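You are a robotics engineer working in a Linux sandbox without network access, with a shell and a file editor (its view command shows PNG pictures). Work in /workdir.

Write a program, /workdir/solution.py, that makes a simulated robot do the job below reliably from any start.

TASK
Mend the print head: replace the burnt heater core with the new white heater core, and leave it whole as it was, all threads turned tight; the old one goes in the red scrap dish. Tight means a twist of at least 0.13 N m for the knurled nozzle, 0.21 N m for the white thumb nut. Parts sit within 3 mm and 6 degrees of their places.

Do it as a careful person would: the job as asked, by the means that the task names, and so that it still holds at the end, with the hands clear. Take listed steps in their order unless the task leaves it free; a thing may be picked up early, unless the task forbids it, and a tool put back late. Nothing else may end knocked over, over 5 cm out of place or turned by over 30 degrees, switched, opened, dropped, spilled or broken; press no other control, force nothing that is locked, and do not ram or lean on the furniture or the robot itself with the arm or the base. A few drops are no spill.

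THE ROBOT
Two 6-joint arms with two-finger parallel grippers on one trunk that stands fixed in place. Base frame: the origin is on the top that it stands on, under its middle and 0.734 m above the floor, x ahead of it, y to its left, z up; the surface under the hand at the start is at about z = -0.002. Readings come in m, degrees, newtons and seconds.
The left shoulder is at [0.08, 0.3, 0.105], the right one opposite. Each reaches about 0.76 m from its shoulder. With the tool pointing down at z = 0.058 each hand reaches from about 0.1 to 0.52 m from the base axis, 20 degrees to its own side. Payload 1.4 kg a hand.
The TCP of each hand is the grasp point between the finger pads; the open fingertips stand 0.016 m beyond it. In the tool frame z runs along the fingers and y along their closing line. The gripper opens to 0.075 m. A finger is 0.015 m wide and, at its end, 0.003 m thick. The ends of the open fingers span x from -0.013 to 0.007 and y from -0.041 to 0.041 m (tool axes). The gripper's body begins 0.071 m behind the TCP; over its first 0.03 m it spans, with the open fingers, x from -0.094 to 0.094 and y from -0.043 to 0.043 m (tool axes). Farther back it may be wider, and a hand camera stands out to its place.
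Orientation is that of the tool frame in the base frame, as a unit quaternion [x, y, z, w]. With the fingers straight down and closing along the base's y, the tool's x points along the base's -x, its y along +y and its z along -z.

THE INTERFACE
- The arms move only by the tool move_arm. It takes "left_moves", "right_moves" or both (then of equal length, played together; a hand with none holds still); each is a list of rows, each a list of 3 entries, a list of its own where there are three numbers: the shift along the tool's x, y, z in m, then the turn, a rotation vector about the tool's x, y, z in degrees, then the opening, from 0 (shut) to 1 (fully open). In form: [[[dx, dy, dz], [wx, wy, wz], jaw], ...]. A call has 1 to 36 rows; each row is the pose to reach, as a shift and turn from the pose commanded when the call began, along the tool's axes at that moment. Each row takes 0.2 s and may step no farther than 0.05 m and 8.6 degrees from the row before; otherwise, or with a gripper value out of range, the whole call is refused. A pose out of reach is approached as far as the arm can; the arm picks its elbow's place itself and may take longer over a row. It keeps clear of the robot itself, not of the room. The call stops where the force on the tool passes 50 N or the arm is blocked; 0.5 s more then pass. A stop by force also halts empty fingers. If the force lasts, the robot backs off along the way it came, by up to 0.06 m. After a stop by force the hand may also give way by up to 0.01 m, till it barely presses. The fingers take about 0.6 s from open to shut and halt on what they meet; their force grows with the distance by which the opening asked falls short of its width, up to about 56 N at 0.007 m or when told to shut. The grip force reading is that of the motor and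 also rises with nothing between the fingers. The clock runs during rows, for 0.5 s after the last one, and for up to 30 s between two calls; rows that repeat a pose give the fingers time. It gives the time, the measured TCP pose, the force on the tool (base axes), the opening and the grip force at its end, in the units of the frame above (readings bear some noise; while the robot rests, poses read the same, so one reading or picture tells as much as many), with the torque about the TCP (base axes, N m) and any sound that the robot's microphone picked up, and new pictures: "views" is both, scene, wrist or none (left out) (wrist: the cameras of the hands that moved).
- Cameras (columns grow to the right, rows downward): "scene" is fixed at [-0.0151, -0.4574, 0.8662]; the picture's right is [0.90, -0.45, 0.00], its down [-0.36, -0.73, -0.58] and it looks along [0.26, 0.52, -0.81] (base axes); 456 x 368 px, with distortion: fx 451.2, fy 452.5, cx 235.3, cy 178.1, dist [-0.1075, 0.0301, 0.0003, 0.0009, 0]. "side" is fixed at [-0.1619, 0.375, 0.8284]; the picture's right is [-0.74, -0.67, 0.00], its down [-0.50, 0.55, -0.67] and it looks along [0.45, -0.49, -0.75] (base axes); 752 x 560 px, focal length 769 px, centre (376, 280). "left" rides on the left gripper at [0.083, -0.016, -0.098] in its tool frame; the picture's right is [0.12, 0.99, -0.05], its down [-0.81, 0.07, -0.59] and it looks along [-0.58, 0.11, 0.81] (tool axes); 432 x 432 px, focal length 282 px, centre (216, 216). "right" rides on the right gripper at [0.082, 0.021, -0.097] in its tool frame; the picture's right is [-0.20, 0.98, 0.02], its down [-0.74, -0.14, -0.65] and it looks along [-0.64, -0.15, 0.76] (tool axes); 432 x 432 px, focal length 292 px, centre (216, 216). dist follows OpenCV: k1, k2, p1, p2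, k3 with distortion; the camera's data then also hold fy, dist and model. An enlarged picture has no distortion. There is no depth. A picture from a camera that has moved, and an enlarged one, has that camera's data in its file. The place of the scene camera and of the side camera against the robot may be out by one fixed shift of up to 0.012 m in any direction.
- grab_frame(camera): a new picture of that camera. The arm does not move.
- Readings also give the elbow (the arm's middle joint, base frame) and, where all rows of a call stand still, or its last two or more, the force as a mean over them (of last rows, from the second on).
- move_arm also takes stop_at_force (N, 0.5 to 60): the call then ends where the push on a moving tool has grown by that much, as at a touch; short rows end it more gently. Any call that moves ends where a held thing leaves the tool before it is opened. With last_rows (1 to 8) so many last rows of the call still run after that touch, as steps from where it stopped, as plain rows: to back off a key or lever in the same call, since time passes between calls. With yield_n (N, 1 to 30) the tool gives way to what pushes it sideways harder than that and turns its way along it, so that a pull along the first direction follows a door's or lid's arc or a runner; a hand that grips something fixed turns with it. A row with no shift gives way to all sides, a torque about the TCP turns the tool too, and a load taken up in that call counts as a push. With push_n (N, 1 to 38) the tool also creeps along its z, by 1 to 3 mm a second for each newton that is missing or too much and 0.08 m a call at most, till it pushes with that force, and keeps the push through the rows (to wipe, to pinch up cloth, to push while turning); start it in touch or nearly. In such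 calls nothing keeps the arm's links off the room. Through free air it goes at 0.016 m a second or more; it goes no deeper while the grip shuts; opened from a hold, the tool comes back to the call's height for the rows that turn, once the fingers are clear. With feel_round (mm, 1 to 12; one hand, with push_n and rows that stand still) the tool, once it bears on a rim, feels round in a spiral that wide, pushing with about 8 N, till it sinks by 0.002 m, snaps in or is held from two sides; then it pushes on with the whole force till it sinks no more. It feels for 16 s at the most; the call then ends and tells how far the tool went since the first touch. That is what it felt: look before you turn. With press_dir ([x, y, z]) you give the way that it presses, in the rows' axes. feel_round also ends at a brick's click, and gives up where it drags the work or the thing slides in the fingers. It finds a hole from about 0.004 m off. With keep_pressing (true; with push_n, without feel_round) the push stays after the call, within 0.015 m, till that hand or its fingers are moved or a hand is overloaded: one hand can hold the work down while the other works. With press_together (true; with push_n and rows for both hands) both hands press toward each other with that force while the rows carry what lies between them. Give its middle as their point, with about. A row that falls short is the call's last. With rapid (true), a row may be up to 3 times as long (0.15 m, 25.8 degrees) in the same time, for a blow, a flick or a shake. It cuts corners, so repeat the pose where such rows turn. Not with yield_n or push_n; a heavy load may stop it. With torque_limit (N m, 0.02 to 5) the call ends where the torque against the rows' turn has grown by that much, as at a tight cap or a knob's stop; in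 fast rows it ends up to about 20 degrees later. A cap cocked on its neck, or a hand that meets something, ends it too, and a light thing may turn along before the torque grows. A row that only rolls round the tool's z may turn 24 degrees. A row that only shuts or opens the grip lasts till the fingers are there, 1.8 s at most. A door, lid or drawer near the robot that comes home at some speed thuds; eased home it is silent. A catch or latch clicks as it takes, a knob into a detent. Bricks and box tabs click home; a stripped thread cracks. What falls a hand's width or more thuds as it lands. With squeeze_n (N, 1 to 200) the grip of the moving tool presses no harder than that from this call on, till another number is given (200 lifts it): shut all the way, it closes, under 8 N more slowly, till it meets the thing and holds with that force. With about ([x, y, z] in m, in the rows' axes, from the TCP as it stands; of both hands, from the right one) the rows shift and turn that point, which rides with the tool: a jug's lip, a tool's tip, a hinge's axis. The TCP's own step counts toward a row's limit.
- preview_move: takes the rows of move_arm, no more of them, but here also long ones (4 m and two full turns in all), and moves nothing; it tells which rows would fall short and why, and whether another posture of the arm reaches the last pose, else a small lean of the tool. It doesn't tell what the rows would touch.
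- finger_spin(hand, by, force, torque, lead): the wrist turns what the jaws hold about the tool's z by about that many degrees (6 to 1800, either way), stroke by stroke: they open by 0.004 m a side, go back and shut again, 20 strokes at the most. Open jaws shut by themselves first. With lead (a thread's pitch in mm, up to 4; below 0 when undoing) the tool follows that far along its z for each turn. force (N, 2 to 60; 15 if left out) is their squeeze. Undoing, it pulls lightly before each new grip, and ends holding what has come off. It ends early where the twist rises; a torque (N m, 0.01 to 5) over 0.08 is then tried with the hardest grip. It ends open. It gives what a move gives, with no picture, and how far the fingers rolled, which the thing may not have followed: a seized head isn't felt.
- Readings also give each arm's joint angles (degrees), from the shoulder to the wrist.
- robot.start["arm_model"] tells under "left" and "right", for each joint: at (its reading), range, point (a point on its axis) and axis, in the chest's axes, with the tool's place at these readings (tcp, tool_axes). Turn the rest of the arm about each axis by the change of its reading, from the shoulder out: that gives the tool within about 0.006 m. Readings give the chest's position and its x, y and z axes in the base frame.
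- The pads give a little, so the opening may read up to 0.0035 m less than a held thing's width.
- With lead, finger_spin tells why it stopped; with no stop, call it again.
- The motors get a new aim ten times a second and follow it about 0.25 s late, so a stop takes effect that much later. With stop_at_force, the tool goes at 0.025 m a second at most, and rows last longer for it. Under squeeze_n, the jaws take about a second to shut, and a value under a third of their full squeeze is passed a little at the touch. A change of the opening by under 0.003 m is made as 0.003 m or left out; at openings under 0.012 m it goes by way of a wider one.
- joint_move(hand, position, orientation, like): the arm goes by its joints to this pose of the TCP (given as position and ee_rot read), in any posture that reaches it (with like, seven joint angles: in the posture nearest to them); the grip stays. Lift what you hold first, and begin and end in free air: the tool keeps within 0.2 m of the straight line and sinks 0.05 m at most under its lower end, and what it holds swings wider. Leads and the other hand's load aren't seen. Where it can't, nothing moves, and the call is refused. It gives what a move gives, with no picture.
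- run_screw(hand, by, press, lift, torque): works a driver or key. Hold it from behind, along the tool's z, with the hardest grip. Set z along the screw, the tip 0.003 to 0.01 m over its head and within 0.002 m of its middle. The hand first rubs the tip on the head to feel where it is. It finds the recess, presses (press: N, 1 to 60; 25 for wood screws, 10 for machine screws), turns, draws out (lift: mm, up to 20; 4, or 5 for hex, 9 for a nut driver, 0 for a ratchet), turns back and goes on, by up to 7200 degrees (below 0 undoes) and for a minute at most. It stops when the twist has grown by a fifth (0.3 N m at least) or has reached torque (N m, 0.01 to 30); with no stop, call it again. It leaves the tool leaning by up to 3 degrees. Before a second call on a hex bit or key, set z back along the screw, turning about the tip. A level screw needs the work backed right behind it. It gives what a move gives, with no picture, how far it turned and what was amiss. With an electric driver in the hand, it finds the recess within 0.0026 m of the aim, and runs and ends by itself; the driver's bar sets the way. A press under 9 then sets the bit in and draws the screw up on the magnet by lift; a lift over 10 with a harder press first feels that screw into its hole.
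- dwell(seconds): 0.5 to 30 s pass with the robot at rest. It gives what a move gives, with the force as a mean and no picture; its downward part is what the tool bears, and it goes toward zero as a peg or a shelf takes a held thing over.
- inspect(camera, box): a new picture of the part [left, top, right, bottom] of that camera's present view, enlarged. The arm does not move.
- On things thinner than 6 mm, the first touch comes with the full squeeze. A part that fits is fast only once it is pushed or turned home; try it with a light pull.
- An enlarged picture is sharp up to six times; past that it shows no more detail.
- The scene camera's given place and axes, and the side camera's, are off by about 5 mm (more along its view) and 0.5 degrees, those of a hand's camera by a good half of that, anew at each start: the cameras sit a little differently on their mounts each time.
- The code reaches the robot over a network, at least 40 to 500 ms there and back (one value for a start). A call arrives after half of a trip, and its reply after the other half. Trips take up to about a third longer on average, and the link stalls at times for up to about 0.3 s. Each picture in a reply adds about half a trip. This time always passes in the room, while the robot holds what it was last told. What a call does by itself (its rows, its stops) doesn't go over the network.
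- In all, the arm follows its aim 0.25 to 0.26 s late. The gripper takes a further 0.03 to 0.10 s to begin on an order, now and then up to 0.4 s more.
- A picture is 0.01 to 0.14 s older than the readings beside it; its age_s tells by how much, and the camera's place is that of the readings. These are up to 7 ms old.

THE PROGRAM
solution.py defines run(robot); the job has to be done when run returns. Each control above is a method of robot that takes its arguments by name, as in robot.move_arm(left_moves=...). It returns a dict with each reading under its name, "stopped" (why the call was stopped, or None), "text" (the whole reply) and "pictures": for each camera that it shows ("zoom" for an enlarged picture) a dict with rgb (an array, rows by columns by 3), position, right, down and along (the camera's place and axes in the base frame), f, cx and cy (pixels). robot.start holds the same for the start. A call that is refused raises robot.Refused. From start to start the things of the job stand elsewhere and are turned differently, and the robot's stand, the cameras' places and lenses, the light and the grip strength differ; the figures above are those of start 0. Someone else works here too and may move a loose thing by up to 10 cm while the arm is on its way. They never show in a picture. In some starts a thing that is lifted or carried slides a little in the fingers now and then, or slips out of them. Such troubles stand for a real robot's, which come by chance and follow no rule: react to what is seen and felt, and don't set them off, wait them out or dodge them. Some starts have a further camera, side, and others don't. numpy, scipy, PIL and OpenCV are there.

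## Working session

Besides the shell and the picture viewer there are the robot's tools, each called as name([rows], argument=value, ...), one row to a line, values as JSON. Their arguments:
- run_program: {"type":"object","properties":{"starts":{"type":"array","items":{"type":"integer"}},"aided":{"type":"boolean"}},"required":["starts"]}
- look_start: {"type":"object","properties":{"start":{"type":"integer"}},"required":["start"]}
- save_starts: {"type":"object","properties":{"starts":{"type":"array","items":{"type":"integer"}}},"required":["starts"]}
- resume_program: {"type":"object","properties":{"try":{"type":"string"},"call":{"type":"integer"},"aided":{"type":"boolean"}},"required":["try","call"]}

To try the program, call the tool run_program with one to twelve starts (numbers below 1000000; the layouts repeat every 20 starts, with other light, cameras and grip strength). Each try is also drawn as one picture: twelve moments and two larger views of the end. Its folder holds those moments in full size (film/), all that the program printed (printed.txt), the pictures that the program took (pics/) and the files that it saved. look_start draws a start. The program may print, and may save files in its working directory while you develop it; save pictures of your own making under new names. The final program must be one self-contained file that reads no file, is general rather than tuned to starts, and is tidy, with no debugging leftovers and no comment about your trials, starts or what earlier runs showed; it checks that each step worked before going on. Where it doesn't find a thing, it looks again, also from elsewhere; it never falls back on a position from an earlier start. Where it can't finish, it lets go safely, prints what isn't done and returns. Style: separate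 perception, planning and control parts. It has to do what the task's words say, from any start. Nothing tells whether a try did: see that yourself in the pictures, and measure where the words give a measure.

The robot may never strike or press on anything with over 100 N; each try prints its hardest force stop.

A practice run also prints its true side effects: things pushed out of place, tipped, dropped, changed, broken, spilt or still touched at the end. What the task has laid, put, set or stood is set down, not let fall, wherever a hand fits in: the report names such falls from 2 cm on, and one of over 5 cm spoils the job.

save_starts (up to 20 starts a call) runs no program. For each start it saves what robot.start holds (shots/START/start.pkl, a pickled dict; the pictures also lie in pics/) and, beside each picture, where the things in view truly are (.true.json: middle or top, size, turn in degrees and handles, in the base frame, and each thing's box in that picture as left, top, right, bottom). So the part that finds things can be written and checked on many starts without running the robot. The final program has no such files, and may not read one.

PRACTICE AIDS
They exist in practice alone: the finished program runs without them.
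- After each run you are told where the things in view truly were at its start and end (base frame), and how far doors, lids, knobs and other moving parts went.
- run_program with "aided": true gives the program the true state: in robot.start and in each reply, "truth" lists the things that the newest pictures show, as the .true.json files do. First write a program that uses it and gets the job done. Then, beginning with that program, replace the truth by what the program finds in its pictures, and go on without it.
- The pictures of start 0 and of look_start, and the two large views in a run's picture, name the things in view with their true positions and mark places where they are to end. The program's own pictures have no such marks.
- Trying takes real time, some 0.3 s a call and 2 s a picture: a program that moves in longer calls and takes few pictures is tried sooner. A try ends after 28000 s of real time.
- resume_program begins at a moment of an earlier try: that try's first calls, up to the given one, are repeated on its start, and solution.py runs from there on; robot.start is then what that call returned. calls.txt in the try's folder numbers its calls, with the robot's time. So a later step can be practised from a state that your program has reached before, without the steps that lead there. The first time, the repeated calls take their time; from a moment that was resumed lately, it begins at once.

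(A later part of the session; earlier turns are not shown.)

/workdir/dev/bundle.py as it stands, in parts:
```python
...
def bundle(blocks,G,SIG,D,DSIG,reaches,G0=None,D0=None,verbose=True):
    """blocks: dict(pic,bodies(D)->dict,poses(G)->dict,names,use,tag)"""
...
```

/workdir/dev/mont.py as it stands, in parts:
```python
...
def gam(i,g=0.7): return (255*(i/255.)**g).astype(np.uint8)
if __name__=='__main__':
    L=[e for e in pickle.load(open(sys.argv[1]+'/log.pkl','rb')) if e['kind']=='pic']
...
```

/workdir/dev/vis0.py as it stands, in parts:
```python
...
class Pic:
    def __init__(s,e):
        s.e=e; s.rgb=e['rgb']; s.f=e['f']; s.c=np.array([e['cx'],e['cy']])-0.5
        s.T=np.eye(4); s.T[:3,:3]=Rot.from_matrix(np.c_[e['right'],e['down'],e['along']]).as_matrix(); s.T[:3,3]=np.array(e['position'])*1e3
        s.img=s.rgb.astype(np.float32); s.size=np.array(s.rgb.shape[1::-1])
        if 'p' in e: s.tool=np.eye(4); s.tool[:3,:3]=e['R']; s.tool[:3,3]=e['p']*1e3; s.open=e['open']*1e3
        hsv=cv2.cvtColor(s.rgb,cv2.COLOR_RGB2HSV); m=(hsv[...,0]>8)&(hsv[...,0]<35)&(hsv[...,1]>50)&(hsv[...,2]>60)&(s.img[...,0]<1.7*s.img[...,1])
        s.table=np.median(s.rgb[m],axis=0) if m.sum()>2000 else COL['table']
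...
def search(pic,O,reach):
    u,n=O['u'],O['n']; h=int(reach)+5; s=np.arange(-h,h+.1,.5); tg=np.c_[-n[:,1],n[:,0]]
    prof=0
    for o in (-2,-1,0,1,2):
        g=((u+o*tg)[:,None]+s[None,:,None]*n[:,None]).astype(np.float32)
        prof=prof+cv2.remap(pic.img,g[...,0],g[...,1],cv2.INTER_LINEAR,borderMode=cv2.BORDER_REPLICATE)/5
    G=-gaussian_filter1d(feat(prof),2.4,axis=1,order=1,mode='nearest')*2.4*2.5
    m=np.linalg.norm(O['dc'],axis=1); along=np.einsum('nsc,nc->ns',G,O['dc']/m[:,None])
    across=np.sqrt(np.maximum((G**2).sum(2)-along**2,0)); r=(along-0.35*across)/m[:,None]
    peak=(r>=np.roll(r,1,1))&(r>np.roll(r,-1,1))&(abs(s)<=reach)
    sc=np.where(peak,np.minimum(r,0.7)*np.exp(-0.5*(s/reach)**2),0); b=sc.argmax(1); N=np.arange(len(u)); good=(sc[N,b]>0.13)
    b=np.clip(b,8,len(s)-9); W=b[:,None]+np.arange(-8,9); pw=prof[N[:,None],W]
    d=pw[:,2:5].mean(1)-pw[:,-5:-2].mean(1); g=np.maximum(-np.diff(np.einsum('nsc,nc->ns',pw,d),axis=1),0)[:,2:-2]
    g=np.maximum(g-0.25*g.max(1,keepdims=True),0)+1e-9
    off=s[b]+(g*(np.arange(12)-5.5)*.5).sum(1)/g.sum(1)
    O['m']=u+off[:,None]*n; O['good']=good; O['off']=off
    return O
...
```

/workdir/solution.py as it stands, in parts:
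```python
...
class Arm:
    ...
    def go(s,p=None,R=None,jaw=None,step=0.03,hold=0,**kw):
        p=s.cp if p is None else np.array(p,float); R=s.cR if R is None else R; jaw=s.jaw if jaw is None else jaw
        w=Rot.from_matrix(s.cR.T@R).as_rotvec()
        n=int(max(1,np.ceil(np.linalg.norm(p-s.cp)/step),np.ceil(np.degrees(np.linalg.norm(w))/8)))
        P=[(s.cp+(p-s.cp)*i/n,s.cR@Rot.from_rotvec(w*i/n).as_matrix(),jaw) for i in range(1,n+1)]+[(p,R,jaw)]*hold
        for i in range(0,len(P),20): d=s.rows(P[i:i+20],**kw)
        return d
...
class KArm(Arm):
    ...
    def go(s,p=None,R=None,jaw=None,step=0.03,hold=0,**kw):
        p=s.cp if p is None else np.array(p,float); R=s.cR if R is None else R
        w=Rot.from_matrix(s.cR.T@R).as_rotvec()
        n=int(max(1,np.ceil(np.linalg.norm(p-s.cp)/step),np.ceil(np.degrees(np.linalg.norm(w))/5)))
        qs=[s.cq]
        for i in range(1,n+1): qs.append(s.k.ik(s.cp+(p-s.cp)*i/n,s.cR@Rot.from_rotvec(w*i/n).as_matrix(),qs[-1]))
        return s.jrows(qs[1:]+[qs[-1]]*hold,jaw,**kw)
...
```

View /workdir/pics/a.png

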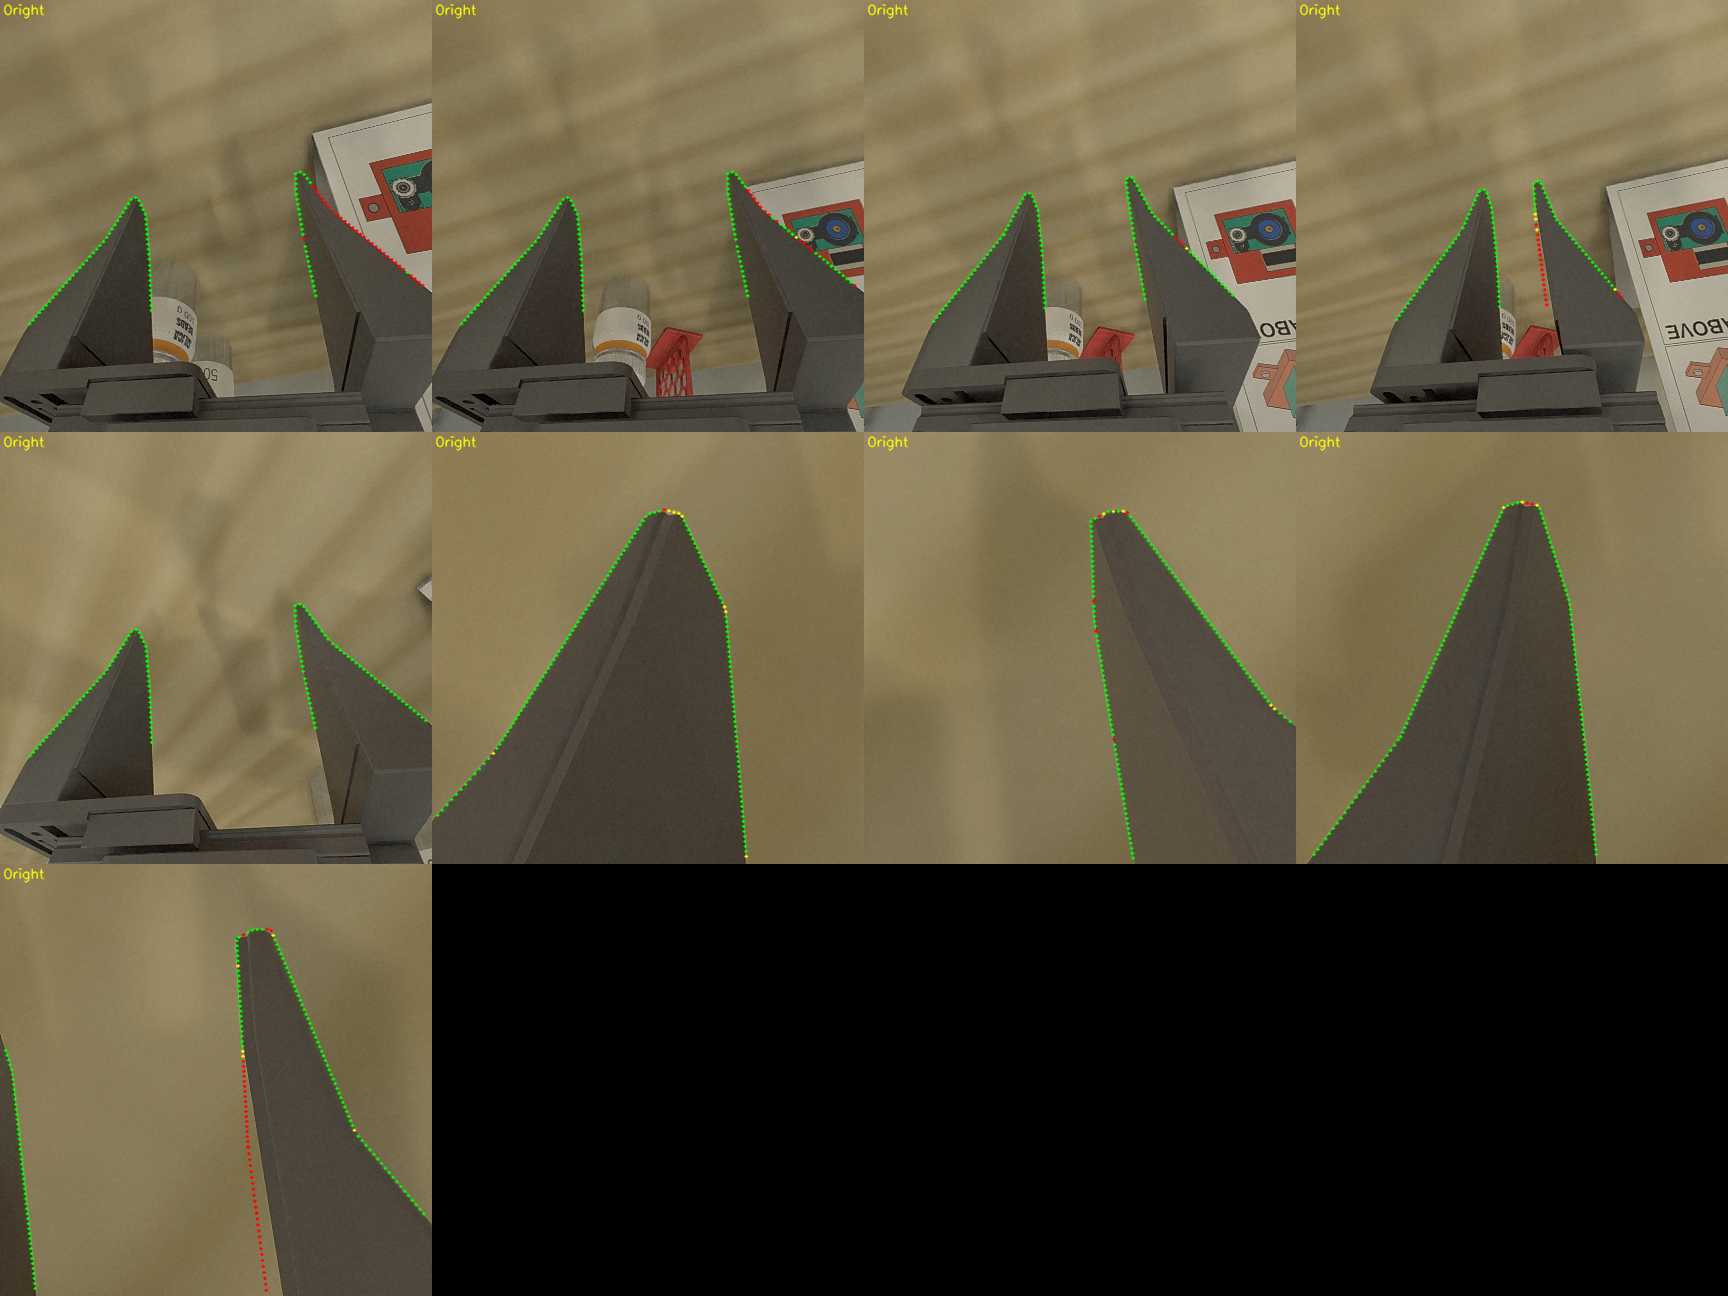

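```bash
cd /workdir; mkdir -p src
cat > src/10_geometry.py <<'E'
"""Replace the heater core of a print head.

Lengths are in mm and angles in degrees; poses are 4 x 4 matrices.  The arm's readings are
only roughly true, so the hand camera fits solid models of the head, the parts and the fingers
to its pictures, and every fine move is corrected from those fits.
"""
import cv2
import numpy as np
from scipy.ndimage import gaussian_filter1d
from scipy.optimize import least_squares
from scipy.spatial import ConvexHull
from scipy.spatial.transform import Rotation


class Trouble(Exception):
    """A step could not be done."""


# ======================================================================================
# Geometry
# ======================================================================================

inv = np.linalg.inv
norm = np.linalg.norm


def frame(shift=(0, 0, 0), turn=(0, 0, 0)):
    pose = np.eye(4)
    pose[:3, :3] = cv2.Rodrigues(np.radians(np.array(turn, float)))[0]
    pose[:3, 3] = shift
    return pose


def up(height):
    return frame((0, 0, height))


def spin(angle):
    return frame(turn=(0, 0, angle))


def nudge(pose, x):
    """The pose shifted by x[:3] and turned by x[3:6] about its own origin, in the outer axes."""
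    moved = frame(turn=x[3:6]) @ pose
    moved[:3, 3] = pose[:3, 3] + x[:3]
    return moved


def gap(a, b):
    """The nudge that takes pose b to pose a."""
    turn = Rotation.from_matrix(a[:3, :3] @ b[:3, :3].T).as_rotvec(degrees=True)
    return np.r_[a[:3, 3] - b[:3, 3], turn]


def apply(pose, points):
    return np.asarray(points) @ pose[:3, :3].T + pose[:3, 3]


def heading(vector):
    return np.degrees(np.arctan2(vector[1], vector[0]))


def tilt(pose):
    return np.degrees(np.arccos(np.clip(pose[2, 2], -1, 1)))


def wrap(angle):
    return (angle + 180) % 360 - 180


def pointing_down(position, yaw):
    """A tool pose with the fingers down and the camera looking along the heading yaw."""
    return frame(position, (0, 0, yaw)) @ np.diag([-1.0, 1, -1, 1])


E
cat > src/20_models.py <<'E'
# ======================================================================================
# Models: convex solids of one colour each.  The head and its parts are given at unit size;
# their width and height factors are measured at each start.
# ======================================================================================

COLOURS = dict(orange=(150, 55, 25), teal=(35, 125, 100), blue=(30, 60, 140), black=(38, 38, 40),
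               white=(185, 180, 175), steel=(130, 128, 125), grey=(95, 92, 90), dark=(22, 22, 22),
               brass=(140, 100, 30), copper=(150, 80, 30), burnt=(50, 40, 35),
               finger=(55, 52, 50), wood=(125, 105, 65))


class Solid:
    """The convex hull of some points; weight tells how much its outline is trusted."""

    def __init__(self, colour, points, weight=1.0):
        self.colour, self.points, self.weight = colour, np.array(points, float), weight
        self._planes = None

    @property
    def planes(self):
        if self._planes is None:
            self._planes = np.unique(np.round(ConvexHull(self.points).equations, 6), axis=0)
        return self._planes


def lathe(profile, centre=(0, 0), sides=48):
    a = np.arange(sides) * 2 * np.pi / sides
    return np.vstack([np.c_[centre[0] + r * np.cos(a), centre[1] + r * np.sin(a), np.full(sides, z)]
                      for r, z in profile])


def rod(radius, bottom, top, centre=(0, 0), sides=48):
    return lathe([(radius, bottom), (radius, top)], centre, sides)


def block(xs, ys, zs, bevel):
    t = np.radians([0, 30, 60, 90])
    corner = np.array([[np.cos(a) * np.cos(b), np.sin(a) * np.cos(b), np.sin(b)]
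                       for a in t for b in t[:3]] + [[0, 0, 1]])
    return np.vstack([np.array([x, y, z]) + bevel * (corner - 1) * [i, j, k]
                      for x, i in zip(xs, (-1, 1)) for y, j in zip(ys, (-1, 1))
                      for z, k in zip(zs, (-1, 1))])


E
cat > src/21_shapes.py <<'E'
def head_solids():
    """The bare head: origin on the bench under the heater stud, x toward the nut's stud."""
    return [
        Solid('orange', block((«px0:-39.9», «px1:59.6»), («py0:-33.9», «py1:61.9»), (0, «pz:12.9»), «pr:2.0»)),
        Solid('orange', block((«tx0:-61.8», -38), («ty0:2.4», «ty1:25.7»), (0, «tz:3.25»), 0.3)),
        Solid('orange', block((58, «tx1:81.5»), («ty0», «ty1»), (0, «tz»), 0.3)),
        Solid('steel', rod(«sr:4.3», «tz», «sz:6.4», («sx0:-52.2», «sy:14.2»), 24), 0.5),
        Solid('steel', rod(«sr», «tz», «sz», («sx1:71.8», «sy»), 24), 0.5),
        Solid('teal', block((«bx0:-26.0», «bx1:51.9»), («by0:-24.0», «by1:24.1»), («pz», «bz:45.2»), «br:3.1»)),
        Solid('teal', block((«ox0:31.3», «ox1:49.1»), («oy0:-9.9», «oy1:23.1»), (42, «oz:80.3»), «obv:2.0»)),
        Solid('steel', block((«mx0:-20.6», «mx1:20.4»), («my0:24.1», «my1:30.0»), («pz», «mz:53.8»), 2.1), 0.3),
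        Solid('dark', block((«mx2:-19.9», «mx3:19.7»), («my1», «my2:46.2»), («pz», «mz2:53.1»), 2.1), 0.3),
        Solid('steel', block((«mx0», «mx1»), («my2», «my3:52.9»), («pz», «mz»), 2.1), 0.3),
        Solid('dark', block((«fx0:-20.0», -10.9), (-12.3, 12.3), («bz», «fz:67.0»), 1), 0.1),
        Solid('steel', rod(«hr:10.4», «bz», «hz:76.0»), 0.2)]


def duct_solids():
    solids = []
    for i in range(24):
        a = np.radians(15 * (i + np.array([0, 0.5, 1])))
        rim = [(«dr:22.95», t) for t in a] + [(«dri:14.4», t) for t in a[::2]]
        solids.append(Solid('black', [[r * np.cos(t), r * np.sin(t), z]
                                      for r, t in rim for z in (0, «dz:10.2»)]))
    arm = [[x, y, z] for x in (17, 40) for y in (-«da:8.9», «da») for z in (0, «dz»)]
    ear = np.vstack([rod(«dw:8.5», 0, «dz», (40, y), 32) for y in (0, 16)])
    return solids + [Solid('black', arm), Solid('black', ear)]


def core_solids(colour, bush):
    return [Solid(colour, rod(«kr:10.0», 0, «kz:12.0»)), Solid(bush, rod(«kb:6.5», 11, «kz» + 0.02))]


def finger_solids(side):
    """One finger in the tool frame, with its pad at y = 0."""
    tip = [[«g1:5.84», 0, «g2:15.45»], [«g3:6.14», 1.5, 15.95], [«g3», «g4:2.97», 15.65], [«g5:-4.79», 0, «g6:15.34»], [«g5», 3, «g6»]]
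    knee = [[«g7:6.39», «g8:0.3», «g9:-11.6»], [«g7», «g10:7.71», «g9»], [«g11:-20.4», «g12:0.3», «g13:-1.7»], [«g11», 3, «g13»]]
    heel = [[«g14:-47.0», «g15:2.3», «g16:-30.7»], [«g14», 3, -55], [«g14», 15, -55]]
    back = [[«g17:6.4», «g18:20.66», «g19:-42.5»], [«g17», 3, -55], [«g17», «g20:25.6», -55]]
    mirror = np.array([1, side, 1])
    return [Solid('finger', mirror * (tip + knee)),
            Solid('finger', mirror * (knee + heel + back), 0.5),
            Solid('finger', mirror * (heel + [[-80, 3, -38], [-80, 3, -55]]), 0),
            Solid('finger', mirror * block((-90, 18), (-40, 25), (-70, -56), 0), 0)]


HEAD = head_solids()
FINGERS = {side: finger_solids(side) for side in (-1, 1)}
SHAPES = {
    'nut': [Solid('white', rod(«nr:10.75», «nz0:4.7», «nz1:12.8»), 0.5), Solid('white', rod(«nb:7.0», 0, «nz0»), 0.3),
            Solid('grey', rod(«ng:5.5», 12, «nz1» + 0.02), 0.5)],
    'duct': duct_solids(),
    'cover': [Solid('blue', rod(«cr:13.5», 0, «cz:25.0»)), Solid('blue', rod(«cf:16.0», 0, «cfz:3.0»)),
              Solid('dark', rod(«ch:4.7», 24, «cz» + 0.02), 0.3)],
    'nozzle': [Solid('brass', rod(«zr:7.7», 0, «zz:9.0»)), Solid('brass', lathe([(«zc:4.0», «zz»), (0.7, «zt:15.5»)]))],
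    'old core': core_solids('burnt', 'burnt'),
    'new core': core_solids('white', 'copper')}
SEATS = {'nut': (40, 0, «seat_nut:90.6»), 'duct': (0, 0, «oz»), 'cover': (0, 0, «seat_cover:75.6»),
         'nozzle': (0, 0, «seat_nozzle:88.0»), 'old core': (0, 0, «hz»), 'new core': (0, 0, «hz»)}


E
cat > src/30_tracker.py <<'E'
# ======================================================================================
# Perception: fitting models to pictures
# ======================================================================================

def tone(rgb):
    """Log colour with brightness played down: its differences hardly depend on the light."""
    mix = np.array([[0.2, 0.2, 0.2], [1, -1, 0], [0.5, 0.5, -1]], np.float32)
    return np.log(np.asarray(rgb, np.float32) + 20) @ mix.T


class Picture:
    """An undistorted picture with its camera."""

    def __init__(self, data):
        self.rgb, self.f = np.ascontiguousarray(data['rgb'], np.uint8), data['f']
        self.centre = np.array([data['cx'], data['cy']]) - 0.5
        self.size = np.array(self.rgb.shape[1::-1])
        if data.get('dist') is not None:
            ideal = np.array([[self.f, 0, self.centre[0]], [0, self.f, self.centre[1]], [0, 0, 1]])
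            lens = ideal.copy()
            lens[1, 1] = data.get('fy', self.f)
            self.rgb = cv2.undistort(self.rgb, lens, np.array(data['dist'], float), None, ideal)
        axes = Rotation.from_matrix(np.c_[data['right'], data['down'], data['along']])
        self.pose = frame(np.array(data['position']) * 1e3, axes.as_rotvec(degrees=True))
        hue, saturation, value = cv2.split(cv2.cvtColor(self.rgb, cv2.COLOR_RGB2HSV))
        woody = ((hue > 3) & (hue < 38) & (saturation > 40) & (value > 50)
                 & (self.rgb[..., 0] < 1.7 * self.rgb[..., 1]))
        self.wood = np.median(self.rgb[woody], axis=0) if woody.sum() > 2000 else COLOURS['wood']

    def project(self, points):
        """Pixels of points in the camera's frame."""
        return self.f * points[..., :2] / np.maximum(points[..., 2:], 5) + self.centre

    def rays(self, pixels):
        flat = (np.asarray(pixels) - self.centre) / self.f
        return np.concatenate([flat, np.ones(flat.shape[:-1] + (1,))], -1)

    def pixels(self, points):
        """Pixels of points in the world."""
        return self.project(apply(inv(self.pose), points))

    def on_level(self, pixels, height):
        """The points of the world at this height that the pixels show."""
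        rays = self.rays(pixels) @ self.pose[:3, :3].T
        return self.pose[:3, 3] + rays * (height - self.pose[2, 3]) / np.minimum(rays[..., 2:], -1e-3)

    def holds(self, pixels, border=0):
        return ((pixels >= border) & (pixels <= self.size - 1 - border)).all(-1)


def first_hit(picture, placed, pixels):
    """For each pixel the index of the nearest of the placed solids, or -1."""
    rays = picture.rays(pixels)
    depth, index = np.full(len(pixels), np.inf), np.full(len(pixels), -1)
    for k, (solid, pose, _) in enumerate(placed):
        corners = picture.project(apply(pose, solid.points))
        near = np.flatnonzero(((pixels >= corners.min(0)) & (pixels <= corners.max(0))).all(1))
        if not len(near):
            continue
        back, normals = inv(pose), solid.planes[:, :3]
        slope = rays[near] @ (normals @ back[:3, :3]).T
        at = -(normals @ back[:3, 3] + solid.planes[:, 3]) / np.where(slope == 0, 1e-12, slope)
        enter, leave = np.where(slope < 0, at, 0).max(1), np.where(slope >= 0, at, np.inf).min(1)
        hit = (enter < leave) & (enter < depth[near])
        depth[near[hit]], index[near[hit]] = enter[hit], k
    return index


def outline(picture, placed, wanted):
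    """Samples of the visible outlines of the wanted bodies, with the change of tone across each."""
    parts = []
    for k, (solid, pose, body) in enumerate(placed):
        points = apply(pose, solid.points)
        if body not in wanted or solid.weight <= 0 or points[:, 2].min() < 10:
            continue
        corners = picture.project(points)
        i = cv2.convexHull(corners.astype(np.float32), returnPoints=False)[:, 0]
        j = np.roll(i, -1)
        sides = corners[j] - corners[i]
        lengths = norm(sides, axis=1) + 1e-9
        ends = np.r_[0, np.cumsum(lengths)]
        count = int(np.clip(ends[-1] / 5, 12, 400))
        along = (np.arange(count) + 0.5) * ends[-1] / count
        e = np.searchsorted(ends, along) - 1
        i, j, t = i[e], j[e], (along - ends[e]) / lengths[e]
        pixel = corners[i] + t[:, None] * sides[e]
        t = (t / points[j, 2] / (t / points[j, 2] + (1 - t) / points[i, 2]))[:, None]
        parts.append(dict(solid=np.full(count, k), pixel=pixel,
                          i=i, j=j, t=t,  # DEV
                          normal=np.c_[sides[e, 1], -sides[e, 0]] / lengths[e, None],
                          point=solid.points[i] * (1 - t) + solid.points[j] * t,
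                          weight=np.full(count, solid.weight), body=np.full(count, body, object)))
    if not parts:
        return None
    edges = {key: np.concatenate([p[key] for p in parts]) for key in parts[0]}
    edges = subset(edges, picture.holds(edges['pixel'], 5))
    probes = np.vstack([edges['pixel'] + d * edges['normal'] for d in (-2.5, -0.3, 0.3, 2.5)])
    deep, inside, outside, beyond = first_hit(picture, placed, probes).reshape(4, -1)
    names = np.array([solid.colour for solid, _, _ in placed] + ['wood'])
    tones = tone([COLOURS[name] for name in names[:-1]] + [picture.wood])
    edges['step'] = tones[edges['solid']] - tones[beyond]
    edges = subset(edges, (inside == edges['solid']) & (names[deep] == names[inside])
                   & (names[outside] == names[beyond]) & (norm(edges['step'], axis=1) > 0.22))
    return edges if len(edges['solid']) > 5 else None


def subset(table, keep):
    return {key: column[keep] for key, column in table.items()}


def find_edges(image, edges, reach):
    """Along each normal, the nearest change of tone of the expected kind: pixels, and which exist."""
    pixel, normal = edges['pixel'], edges['normal']
    offsets = np.arange(-int(reach) - 5, int(reach) + 5.1, 0.5)
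    profile = 0
    for beside in range(-2, 3):
        start = pixel + beside * normal[:, ::-1] * [-1, 1]
        grid = (start[:, None] + offsets[None, :, None] * normal[:, None]).astype(np.float32)
        profile = profile + cv2.remap(image, grid[..., 0], grid[..., 1], cv2.INTER_LINEAR,
                                      borderMode=cv2.BORDER_REPLICATE) / 5
    change = -6 * gaussian_filter1d(tone(profile), 2.4, axis=1, order=1, mode='nearest')
    size = norm(edges['step'], axis=1)[:, None]
    like = np.einsum('nsc,nc->ns', change, edges['step'] / size)
    unlike = np.sqrt(np.maximum((change ** 2).sum(2) - like ** 2, 0))
    match = (like - 0.35 * unlike) / size
    peak = (match >= np.roll(match, 1, 1)) & (match > np.roll(match, -1, 1)) & (abs(offsets) <= reach)
    score = np.where(peak, np.minimum(match, 0.7) * np.exp(-0.5 * (offsets / reach) ** 2), 0)
    best = np.clip(score.argmax(1), 8, len(offsets) - 9)
    window = profile[np.arange(len(best))[:, None], best[:, None] + np.arange(-8, 9)]
    contrast = window[:, 2:5].mean(1) - window[:, -5:-2].mean(1)
    slope = np.maximum(-np.diff(np.einsum('nsc,nc->ns', window, contrast), axis=1), 0)[:, 2:-2]
    slope = np.maximum(slope - 0.25 * slope.max(1, keepdims=True), 0) + 1e-9
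    shift = offsets[best] + slope @ (np.arange(12) - 5.5) / 2 / slope.sum(1)
    return pixel + shift[:, None] * normal, score.max(1) > 0.13


def fit(picture, bodies, poses, wanted, spread, reaches, start=None):
    """Finds the parameters x, expected within +-spread of zero, that lay the outlines on the picture.

    bodies maps names to solids, and poses(x) maps the same names to their poses in the camera.
    Gives x and the share of the wanted outlines that were met.
    """
    x = np.zeros(len(spread)) if start is None else np.array(start, float)
    prior = 1 / np.square(np.array(spread, float))
    image, share = picture.rgb.astype(np.float32), 0.0
    for reach in reaches:
        now = poses(x)
        edges = outline(picture, [(s, now[b], b) for b in bodies for s in bodies[b]], wanted)
        if edges is None:
            return x, 0.0
        edges['seen'], found = find_edges(image, edges, reach)
        met = subset(edges, found)
        groups = [(body, met['body'] == body) for body in wanted]

        def misses(values):
            placed, points = poses(values), np.empty_like(met['point'])
            for body, rows in groups:
                points[rows] = apply(placed[body], met['point'][rows])
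            return ((picture.project(points) - met['seen']) * met['normal']).sum(1)

        for tolerance in (reach / 2, reach / 4):
            miss, base = misses(x), x
            slopes = np.array([(misses(x + 1e-3 * e) - miss) / 1e-3 for e in np.eye(len(x))]).T
            for _ in range(6):
                left = miss + slopes @ (x - base)
                weight = 0.3 * met['weight'] / (1 + (left / tolerance) ** 2) ** 1.5 / max(tolerance, 1) ** 2
                x = x - np.linalg.solve(slopes.T @ (slopes * weight[:, None]) + np.diag(prior),
                                        slopes.T @ (weight * left) + prior * x)
        close = abs(misses(x)) < 1.2 + picture.f / 600
        share = met['weight'][close].sum() / edges['weight'].sum()
        edges['r'] = np.full(len(found), 99.0); edges['r'][found] = misses(x)  # DEV
    picture.__dict__.setdefault('fits', {})[tuple(wanted)] = {k: edges[k] for k in ('pixel', 'r')}  # DEV
    return x, share


E
cat > src/40_kin.py <<'E'
# ======================================================================================
# Planning: kinematics and their calibration
# ======================================================================================

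JOINTS = [0, 1, 3, 4, 5, 6]


class Chain:
    """One arm's kinematics, as read and as it truly stands (joint offsets and sag under weight)."""

    SAG = np.array([0, 0.03, 0.15, 0.6, 0.3, 0])
    SAG_SPREAD = np.array([0.01, 0.08, 0.15, 0.6, 0.6, 0.01])

    def __init__(self, start, side):
        model = start['arm_model'][side]
        chest = np.array([0, 0, start['chest position'][2]])
        self.home = np.array(model['at'])[JOINTS]
        self.low, self.high = (np.array(model['range'])[JOINTS] + [3.5, -3.5]).T
        self.points = (np.array(model['point'])[JOINTS] + chest) * 1e3
        self.axes = np.array(model['axis'])[JOINTS]
        self.axes /= norm(self.axes, axis=1)[:, None]
        axes = Rotation.from_matrix(np.array(model['tool_axes']).T)
        self.tool = frame((np.array(model['tcp']) + chest) * 1e3, axes.as_rotvec(degrees=True))
        self.offset, self.sag = np.zeros(6), np.zeros(6)

    def links(self, q):
        """The tool's pose, and a point and the axis of each joint."""
        pose, points, axes = np.eye(4), np.empty((6, 3)), np.empty((6, 3))
        for i in range(6):
            points[i], axes[i] = apply(pose, self.points[i]), pose[:3, :3] @ self.axes[i]
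            step = frame(turn=self.axes[i] * (q[i] - self.home[i]))
            step[:3, 3] = self.points[i] - step[:3, :3] @ self.points[i]
            pose = pose @ step
        return pose @ self.tool, points, axes

    def read_pose(self, q):
        return self.links(q)[0]

    def load(self, q):
        """The torque of the arm's weight at each joint, roughly, in N m."""
        tool, p, axes = self.links(q)
        centres = np.array([p[0], (p[1] + p[2]) / 2, 0.35 * p[2] + 0.65 * p[3], p[4], p[5],
                            apply(tool, (-30, 0, -90))])
        weights = np.array([0, 12, 14, 4, 4, 7.0])
        levers = np.array([weights[i:] @ (centres[i:] - p[i]) for i in range(6)]) / 1e3
        return levers[:, 0] * axes[:, 1] - levers[:, 1] * axes[:, 0]

    def bent(self, q):
        return q + self.offset + self.sag * self.load(q)

    def true_pose(self, q):
        return self.read_pose(self.bent(q))

    def solve(self, pose, q, as_read=False):
        """Joint readings that bring the tool to the pose; at a joint's end the tool leans instead."""
        q, scale = np.array(q, float), np.array([1, 1, 1, 0.2, 0.2, 0.2])
        low, high = (self.low - 10, self.high + 10) if as_read else (self.low, self.high)
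        for _ in range(60):
            now, points, axes = self.links(q if as_read else self.bent(q))
            error = gap(pose, now) * scale
            slopes = np.c_[np.radians(np.cross(axes, now[:3, 3] - points)), axes].T * scale[:, None]
            free = np.ones(6, bool)
            for _ in range(3):
                part, step = slopes[:, free], np.zeros(6)
                step[free] = np.linalg.solve(part.T @ part + 1e-4 * np.eye(free.sum()), part.T @ error)
                blocked = ((q >= high) & (step > 0)) | ((q <= low) & (step < 0))
                if not blocked.any():
                    break
                free &= ~blocked
            largest = abs(step).max()
            q = np.clip(q + step * 15 / max(largest, 15), low, high)
            if largest < 2e-3:
                break
        return q

    def bearing(self, position):
        return heading(np.asarray(position)[:2] - self.points[0, :2])

    def distance(self, position):
        return norm(np.asarray(position)[:2] - self.points[0, :2])


E
cat > src/50_arm.py <<'E'
# ======================================================================================
# Control: one arm
# ======================================================================================

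class Arm:
    """Plays joint paths as rows of move_arm and keeps the commanded joints (aim) in step."""

    WIDE = 75.0

    def __init__(self, robot, side):
        self.robot, self.side, self.chain = robot, side, Chain(robot.start, side)
        self.take(robot.start)
        self.aim, self.jaw = self.q.copy(), min(self.opening, self.WIDE)
        self.goal = self.chain.true_pose(self.aim)
        self.bias = np.zeros(6)

    def take(self, reply):
        def read(name):
            return np.array(reply[f'{self.side}_{name}'], float)
        self.read = frame(read('position') * 1e3, Rotation.from_quat(read('ee_rot')).as_rotvec(degrees=True))
        self.q = self.chain.solve(self.read, read('joint angles')[JOINTS], as_read=True)
        self.force = read('mean force' if f'{self.side}_mean force' in reply else 'wrist_force')
        self.torque, self.opening = read('torque'), float(read('opening')) * 1e3
        self.reply = reply

    def pose(self):
        """Where the tool is by the joint readings and the last look."""
        return nudge(self.chain.true_pose(self.q), self.bias)

    def play(self, path, jaws=None, **options):
        jaws = [self.jaw] * len(path) if jaws is None else jaws
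        path, jaws = list(path), list(jaws)
        while path:
            back, rows = inv(self.chain.read_pose(self.aim)), []
            for q, jaw in zip(path[:36], jaws):
                step = gap(back @ self.chain.read_pose(q), np.eye(4))
                if norm(step[3:]) > 170:
                    break
                rows.append([(step[:3] / 1e3).tolist(), step[3:].tolist(), float(np.clip(jaw / self.WIDE, 0, 1))])
            self.take(self.robot.move_arm(**{f'{self.side}_moves': rows}, **options))
            self.aim, self.jaw = path[len(rows) - 1], jaws[len(rows) - 1]
            del path[:len(rows)], jaws[:len(rows)]
            if self.reply['stopped']:
                self.aim = self.q.copy()
                return False
        return True

    def track(self, poses):
        """Joint path through the poses."""
        path = [self.aim]
        for pose in poses:
            path.append(self.chain.solve(nudge(pose, -self.bias), path[-1]))
        self.goal = poses[-1]
        return path[1:]

    def line(self, pose, pace):
        step = gap(pose, self.goal)
        count = int(max(1, np.ceil(norm(step[:3]) / pace), np.ceil(norm(step[3:]) / 7)))
        return self.track([nudge(self.goal, step * (i + 1) / count) for i in range(count)])

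    def shake(self, q, size):
        """A dying wiggle that lets the joints' friction go."""
        swing = size * np.array([0.6, 1, -1, 1, 1, 1])
        return [q + swing * (1 - i / 8) * (-1) ** i for i in range(8)] + [q]

    def move(self, pose, jaw=None, pace=25, shake=0.0, **options):
        path = self.line(pose, pace)
        path += [path[-1]] + (self.shake(path[-1], shake) if shake else [])
        return self.play(path, None if jaw is None else [jaw] * len(path), **options)

    def grip(self, jaw, **options):
        return self.play([self.aim] * 2, [jaw] * 2, **options)


E
cat > src/45_eye.py <<'E'
class Eye:
    """The hand camera of one arm, with what it has learnt of the head."""

    def __init__(self, arm):
        self.arm = arm
        self.wide = Picture(arm.robot.start['pictures'][arm.side])
        self.mount = inv(arm.read) @ self.wide.pose
        self.head, self.width, self.height = np.eye(4), 0.95, 1.0
        self.seated = {name: np.eye(4) for name in ('nut', 'duct', 'cover')}
        self.views = []

    def scale(self, taller=0.0):
        return np.diag([self.width, self.width, self.height * (1 + taller / 100), 1])

    def seat(self, name):
        return self.head @ frame(apply(self.scale(), SEATS[name]))

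    def shoot(self, points=None, margin=8.0):
        """A picture, enlarged about the points if they are given."""
        arm, wide = self.arm, self.wide
        camera = arm.pose() @ self.mount
        if points is None:
            picture = Picture(arm.robot.grab_frame(camera=arm.side)['pictures'][arm.side])
        else:
            local = apply(inv(camera), np.atleast_2d(points))
            pixels = wide.project(local)
            half = np.ptp(pixels, axis=0).max() / 2 + margin * wide.f / local[:, 2].min()
            half = int(np.clip(half, wide.size[0] / 12, wide.size.min() / 2))
            middle = np.clip((pixels.min(0) + pixels.max(0)) / 2, half, wide.size - half).astype(int)
            box = np.r_[middle - half, middle + half].tolist()
            picture = Picture(arm.robot.inspect(camera=arm.side, box=box)['pictures']['zoom'])
        picture.pose, picture.opening = camera, arm.opening
        return picture

    def finger_poses(self, picture, mount):
        return {side: inv(mount) @ frame((0, side * picture.opening / 2, 0)) for side in FINGERS}

    def calibrate_mount(self, picture, spread, reaches):
        x, share = fit(picture, FINGERS, lambda x: self.finger_poses(picture, nudge(self.mount, x)),
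                       list(FINGERS), spread, reaches)
        self.mount = nudge(self.mount, x)
        return x, share

    def locate(self, picture, spread, reaches, taller=0.01):
        """Finds the tool's true pose from the head's outlines."""
        bodies = {'head': HEAD, **{name: SHAPES[name] for name in self.seated}, **FINGERS}
        fingers, tool = self.finger_poses(picture, self.mount), picture.pose @ inv(self.mount)

        def poses(x):
            head = inv(nudge(tool, x) @ self.mount) @ self.head @ self.scale(x[6])
            parts = {name: head @ frame(SEATS[name]) @ off for name, off in self.seated.items()}
            return {'head': head, **parts, **fingers}

        x, share = fit(picture, bodies, poses, ['head', *self.seated],
                       [spread] * 3 + [spread / 3] * 3 + [taller], reaches)
        self.height *= 1 + x[6] / 100
        tool = nudge(tool, x)
        picture.pose = tool @ self.mount
        self.arm.bias = gap(tool, self.arm.chain.true_pose(self.arm.q))
        return tool, share

    def head_points(self):
        return apply(self.head @ self.scale(), [(x, y, z) for x in (-30, 55) for y in (-28, 30) for z in (10, 100)])

    def note_view(self, picture):
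        camera = inv(self.head) @ picture.pose
        camera[:3, 3] /= self.width
        self.views.append((self.arm.q.copy(), camera))

    def calibrate_arm(self):
        chain, head = self.arm.chain, self.head
        loads = [chain.load(q) for q, _ in self.views]

        def placed(x):
            return nudge(head, np.r_[x[12:15], 0, 0, x[15]])

        def misses(x):
            rows = []
            for (q, unit), load in zip(self.views, loads):
                camera = unit.copy()
                camera[:3, 3] *= x[16]
                rows.append(gap(placed(x) @ camera @ inv(self.mount), chain.read_pose(q + x[:6] + x[6:12] * load)))
            return np.r_[np.ravel(np.array(rows) / [0.4, 0.4, 0.4, 0.15, 0.15, 0.15]), x[:6] / 2,
                         (x[6:12] - chain.SAG) / chain.SAG_SPREAD, x[12:16] / [6, 6, 5, 10], (x[16] - 0.95) / 0.06]

        x = least_squares(misses, np.r_[chain.offset, chain.SAG, np.zeros(4), self.width], loss='soft_l1', f_scale=2).x
        chain.offset, chain.sag, self.head = x[:6], x[6:12], placed(x)
        self.width, self.height = x[16], self.height * x[16] / self.width
        self.arm.bias, self.arm.goal = np.zeros(6), chain.true_pose(self.arm.aim)
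        return misses(x)[:6 * len(self.views)].reshape(-1, 6) * [0.4, 0.4, 0.4, 0.15, 0.15, 0.15]


E
cat > dev/build.py <<'E'
import glob,re,sys,json,os
def dims():
    src=''.join(open(f).read() for f in sorted(glob.glob('/workdir/src/*.py')))
    D={k:float(v) for k,v in re.findall(r'«(\w+):([-\d.]+)»',src)}
    if os.path.exists('/workdir/dev/dims.json'): D.update({k:v for k,v in json.load(open('/workdir/dev/dims.json')).items() if k in D})
    return D
def source(dev=True):
    src=''.join(open(f).read() for f in sorted(glob.glob('/workdir/src/*.py'))); D=dims()
    src=re.sub(r'«(\w+)(:[-\d.]+)?»',lambda m:'%g'%round(D[m.group(1)],2),src)
    if not dev: src=''.join(l for l in src.splitlines(True) if '# DEV' not in l).rstrip()+'\n'
    return src
if __name__=='__main__':
    s=source(len(sys.argv)>1)
    if len(sys.argv)>1: s+=open('/workdir/dev/hooks.py').read()+''.join(open(f).read() for f in sys.argv[1:])
    compile(s,'s','exec'); open('/workdir/solution.py','w').write(s); open('/workdir/dev/sol.py','w').write(source())
E
cat > dev/hooks.py <<'E'
# ---- dev hooks
import pickle, time, sys, traceback, os
np.set_printoptions(precision=2, suppress=True, linewidth=200)
PICS = []; CALLS = [0]; T0 = time.time()
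def log(*a):
    with open('log.txt', 'a') as f: print('[%d p%d]' % (CALLS[0], len(PICS) - 1), *[('%.2f' % x if isinstance(x, (float, np.floating)) else x) for x in a], file=f)
class Spy:
    def __init__(s, r): s.r = r; s.start = r.start; s.Refused = r.Refused; s.truth = r.start.get('truth')
    def __getattr__(s, n):
        def call(**kw):
            CALLS[0] += 1; d = getattr(s.r, n)(**kw); s.truth = d.get('truth')
            extra = [l for l in d['text'].split('\n') if not l.startswith(('left_', 'right_', 'chest', 'time', 'left joints', 'right joints')) and 'times; it has' not in l and l.strip()]
            if d.get('stopped') or extra: log('REPLY', n, d.get('stopped'), extra)
            return d
        return call
_shoot = Eye.shoot
def shoot(s, *a, **k):
    p = _shoot(s, *a, **k); f = sys._getframe(1); p.name = f.f_code.co_name + '<' + f.f_back.f_code.co_name
    p.state = dict(q=s.arm.q.copy(), head=s.head.copy(), width=s.width, height=s.height, mount=s.mount.copy(), seated=dict(s.seated), truth=s.arm.robot.truth, guess=p.pose.copy(), call=CALLS[0]); PICS.append(p); return p
Eye.shoot = shoot
def outside(robot, X, rad, name, cam='side'):
    P = Picture(OUT[cam]); u = P.pixels(X); h = rad * P.f / norm(P.pose[:3, 3] - X); u = np.clip(u, h, P.size - h)
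    p = Picture(robot.inspect(camera=cam, box=[int(v) for v in np.r_[u - h, u + h]])['pictures']['zoom']); p.name = 'ext ' + name; p.state = dict(truth=robot.truth); PICS.append(p); return p
def show(a, tag):
    log(tag, 't', a.reply['time'], 'e', gap(a.read, a.chain.read_pose(a.aim)), 'q6 %.0f' % a.q[5], 'F', a.force, 'T', a.torque, 'o', a.opening, a.reply[a.side + '_gripper_force'])
def thing(truth, name): return next((t for t in truth if t['name'] == name and 'centre' in t), None)
class Pk(pickle.Pickler):
    def persistent_id(s, o):
        if isinstance(o, Spy): return 'robot'
        if isinstance(o, type) and globals().get(o.__name__) is o and o.__module__ == __name__: return o.__name__
class Up(pickle.Unpickler):
    def persistent_load(s, i): return s.robot if i == 'robot' else globals()[i]
OUT = {}
def checkpoint(obj, tag):
    with open('ck_%s.pkl' % tag, 'wb') as f: Pk(f).dump((obj, CALLS[0], OUT))
    log('CHECKPOINT', tag, 'call', CALLS[0])
def restore(robot, path):
    u = Up(open(path, 'rb')); u.robot = robot; obj, CALLS[0], o = u.load(); OUT.update(o); return obj
def run(robot):
    robot = Spy(robot); OUT.update({k: dict(v) for k, v in robot.start.get('pictures', {}).items() if k in ('scene', 'side')})
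    try: main(robot)
    except Exception: log(traceback.format_exc()); print(traceback.format_exc()[-600:])
    finally:
        pickle.dump([dict(p.__dict__, kind='pic') for p in PICS], open('log.pkl', 'wb')); log('real s', time.time() - T0, 'cpu', time.process_time())
E
cat > dev/exp1.py <<'E'
def head_look(eye,spread=3,taller=0.01):
    p=eye.shoot(eye.head_points()); tool,sh=eye.locate(p,spread,(16,10,6,3,3),taller); log('look',sh,eye.arm.bias,eye.height); return p,tool
def servo(eye,T,shake=0.5,tol=.4,jaw=None,n=4):
    a=eye.arm
    for i in range(n):
        a.move(T,shake=shake,jaw=jaw,pace=10); p,tool=head_look(eye); e=gap(tool,T); log('servo err',e)
        if norm(e[:3])<tol: break
def survey(robot):
    c=thing(robot.truth,'silicone cover'); z0=thing(robot.truth,'print head leaflet')['foot_top_z'][0]*1e3
    a=Arm(robot,'right' if c['centre'][1]<0.02 else 'left'); eye=Eye(a); eye.head=frame((c['centre'][0]*1e3,c['centre'][1]*1e3,z0),(0,0,c['yaw']))
    a.move(pointing_down((300,a.chain.points[0,1],150),0))
    log('mount',*eye.calibrate_mount(eye.shoot(),[2.5]*3+[.2]*3,(16,10,6,3,3)))
    a.grip(60)
    log('mount',*eye.calibrate_mount(eye.shoot(apply(a.pose(),[(0,35,16),(0,-35,16),(0,0,-20)])),[.5]*3+[.03]*3,(6,3,3)))
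    mid=apply(eye.head,(15,0,165)); az=a.chain.bearing(mid)
    a.move(pointing_down(mid,az),shake=1,jaw=75); p=eye.shoot(); log(eye.locate(p,18,(40,30,20,12,8,6,4),6)[1],a.bias,eye.height)
    p,_=head_look(eye,3,3); eye.note_view(p); eye.calibrate_arm()
    for y in (80,40,-80,-40,0):
        a.move(pointing_down(apply(eye.head@eye.scale(),(15,0,103))+[0,0,38],az+y),shake=1); p,_=head_look(eye,5,.5); eye.note_view(p); r=eye.calibrate_arm()
        log('cal',a.chain.offset,a.chain.sag,eye.width*100,eye.height*100,eye.head[:3,3])
    log(r); return eye
def main(robot):
    eye=survey(robot); a=eye.arm; checkpoint(eye,'survey')
    N=eye.seat('nut')[:3,3]; az=a.chain.bearing(N); G=N+[0,0,16+3.5]
    servo(eye,pointing_down(G+[0,0,14],az-50),jaw=36,n=2); eye.shoot(N+[0,0,8],16)
    servo(eye,pointing_down(G,az-50)); outside(robot,N,30,'pre'); checkpoint(eye,'nut'); show(a,'pre')
    for k in range(4):
        a.grip(0,squeeze_n=40 if k==0 else 15); show(a,'grip')
        if k==0: eye.shoot(N+[0,0,8],20); outside(robot,N,30,'grip')
        for y in ([-48,-46,-44,-42,-40,-36,-30,-20,0,25,50] if k==0 else [0,50]):
            a.move(pointing_down(G,az+y)); show(a,'turn %d'%y)
        a.grip(32); a.move(pointing_down(G,az-50)); show(a,'back'); eye.shoot(N+[0,0,8],20); log(thing(robot.truth,'white thumb nut'))
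    checkpoint(eye,'end')
E
python3 dev/build.py dev/exp1.py
```

```text
(no output)
```

run_program(starts=[0], aided=true)

```text
start 0: the program ran to its end; ended at 138 s after 66 calls; force stops 0; side effects: the hand isn't clear of ph sock; ph nut was turned back after it was tightened; picture: runs/007_start0/film.png
truly, at the start (base frame, m): white heater core middle [0.224, 0.083, 0.004], turned 162.0 degrees; black fan duct middle [0.293, -0.03, 0.085], turned -84.0 degrees; knurled nozzle middle [0.291, -0.017, 0.095], turned -168.0 degrees; silicone cover middle [0.291, -0.017, 0.088], turned -84.0 degrees; white thumb nut middle [0.295, -0.058, 0.097], turned 180.0 degrees; red scrap dish top [0.216, -0.106, 0.002], turned 23.0 degrees; fan bracket middle [0.341, 0.295, 0.007], turned -15.0 degrees; yellow thumb nut middle [0.251, 0.264, 0.004], turned -116.0 degrees; yellow thumb nut middle [0.25, 0.361, 0.004], turned -100.0 degrees; control board leaflet middle [0.554, 0.507, 0.141], turned -84.0 degrees; blue heat sink middle [0.203, 0.44, 0.011], turned -63.0 degrees; red scrap dish middle [0.216, -0.106, 0.01], turned 23.0 degrees; print head leaflet middle [0.513, 0.003, 0.141], turned -87.0 degrees; heat sink strip middle [0.166, 0.507, 0.001], turned -63.0 degrees; stepper driver middle [0.365, 0.614, 0.003], turned -84.0 degrees; stepper driver middle [0.311, 0.616, 0.003], turned -119.0 degrees
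truly, at the end (base frame, m): white heater core middle [0.224, 0.083, 0.004], turned 162.0 degrees; black fan duct middle [0.293, -0.03, 0.085], turned -84.0 degrees; knurled nozzle middle [0.291, -0.017, 0.095], turned -168.0 degrees; silicone cover middle [0.291, -0.017, 0.088], turned -84.0 degrees; white thumb nut middle [0.295, -0.058, 0.098], turned -144.0 degrees; red scrap dish top [0.216, -0.106, 0.002], turned 23.0 degrees; fan bracket middle [0.341, 0.295, 0.007], turned -15.0 degrees; red scrap dish middle [0.216, -0.106, 0.01], turned 23.0 degrees; yellow thumb nut middle [0.251, 0.264, 0.004], turned -116.0 degrees; yellow thumb nut middle [0.25, 0.361, 0.004], turned -100.0 degrees; print head leaflet middle [0.513, 0.003, 0.141], turned -87.0 degrees; control board leaflet middle [0.554, 0.507, 0.141], turned -84.0 degrees; blue heat sink middle [0.203, 0.44, 0.011], turned -63.0 degrees; heat sink strip middle [0.166, 0.507, 0.001], turned -63.0 degrees; stepper driver middle [0.365, 0.614, 0.003], turned -84.0 degrees; stepper driver middle [0.311, 0.616, 0.003], turned -119.0 degrees
```

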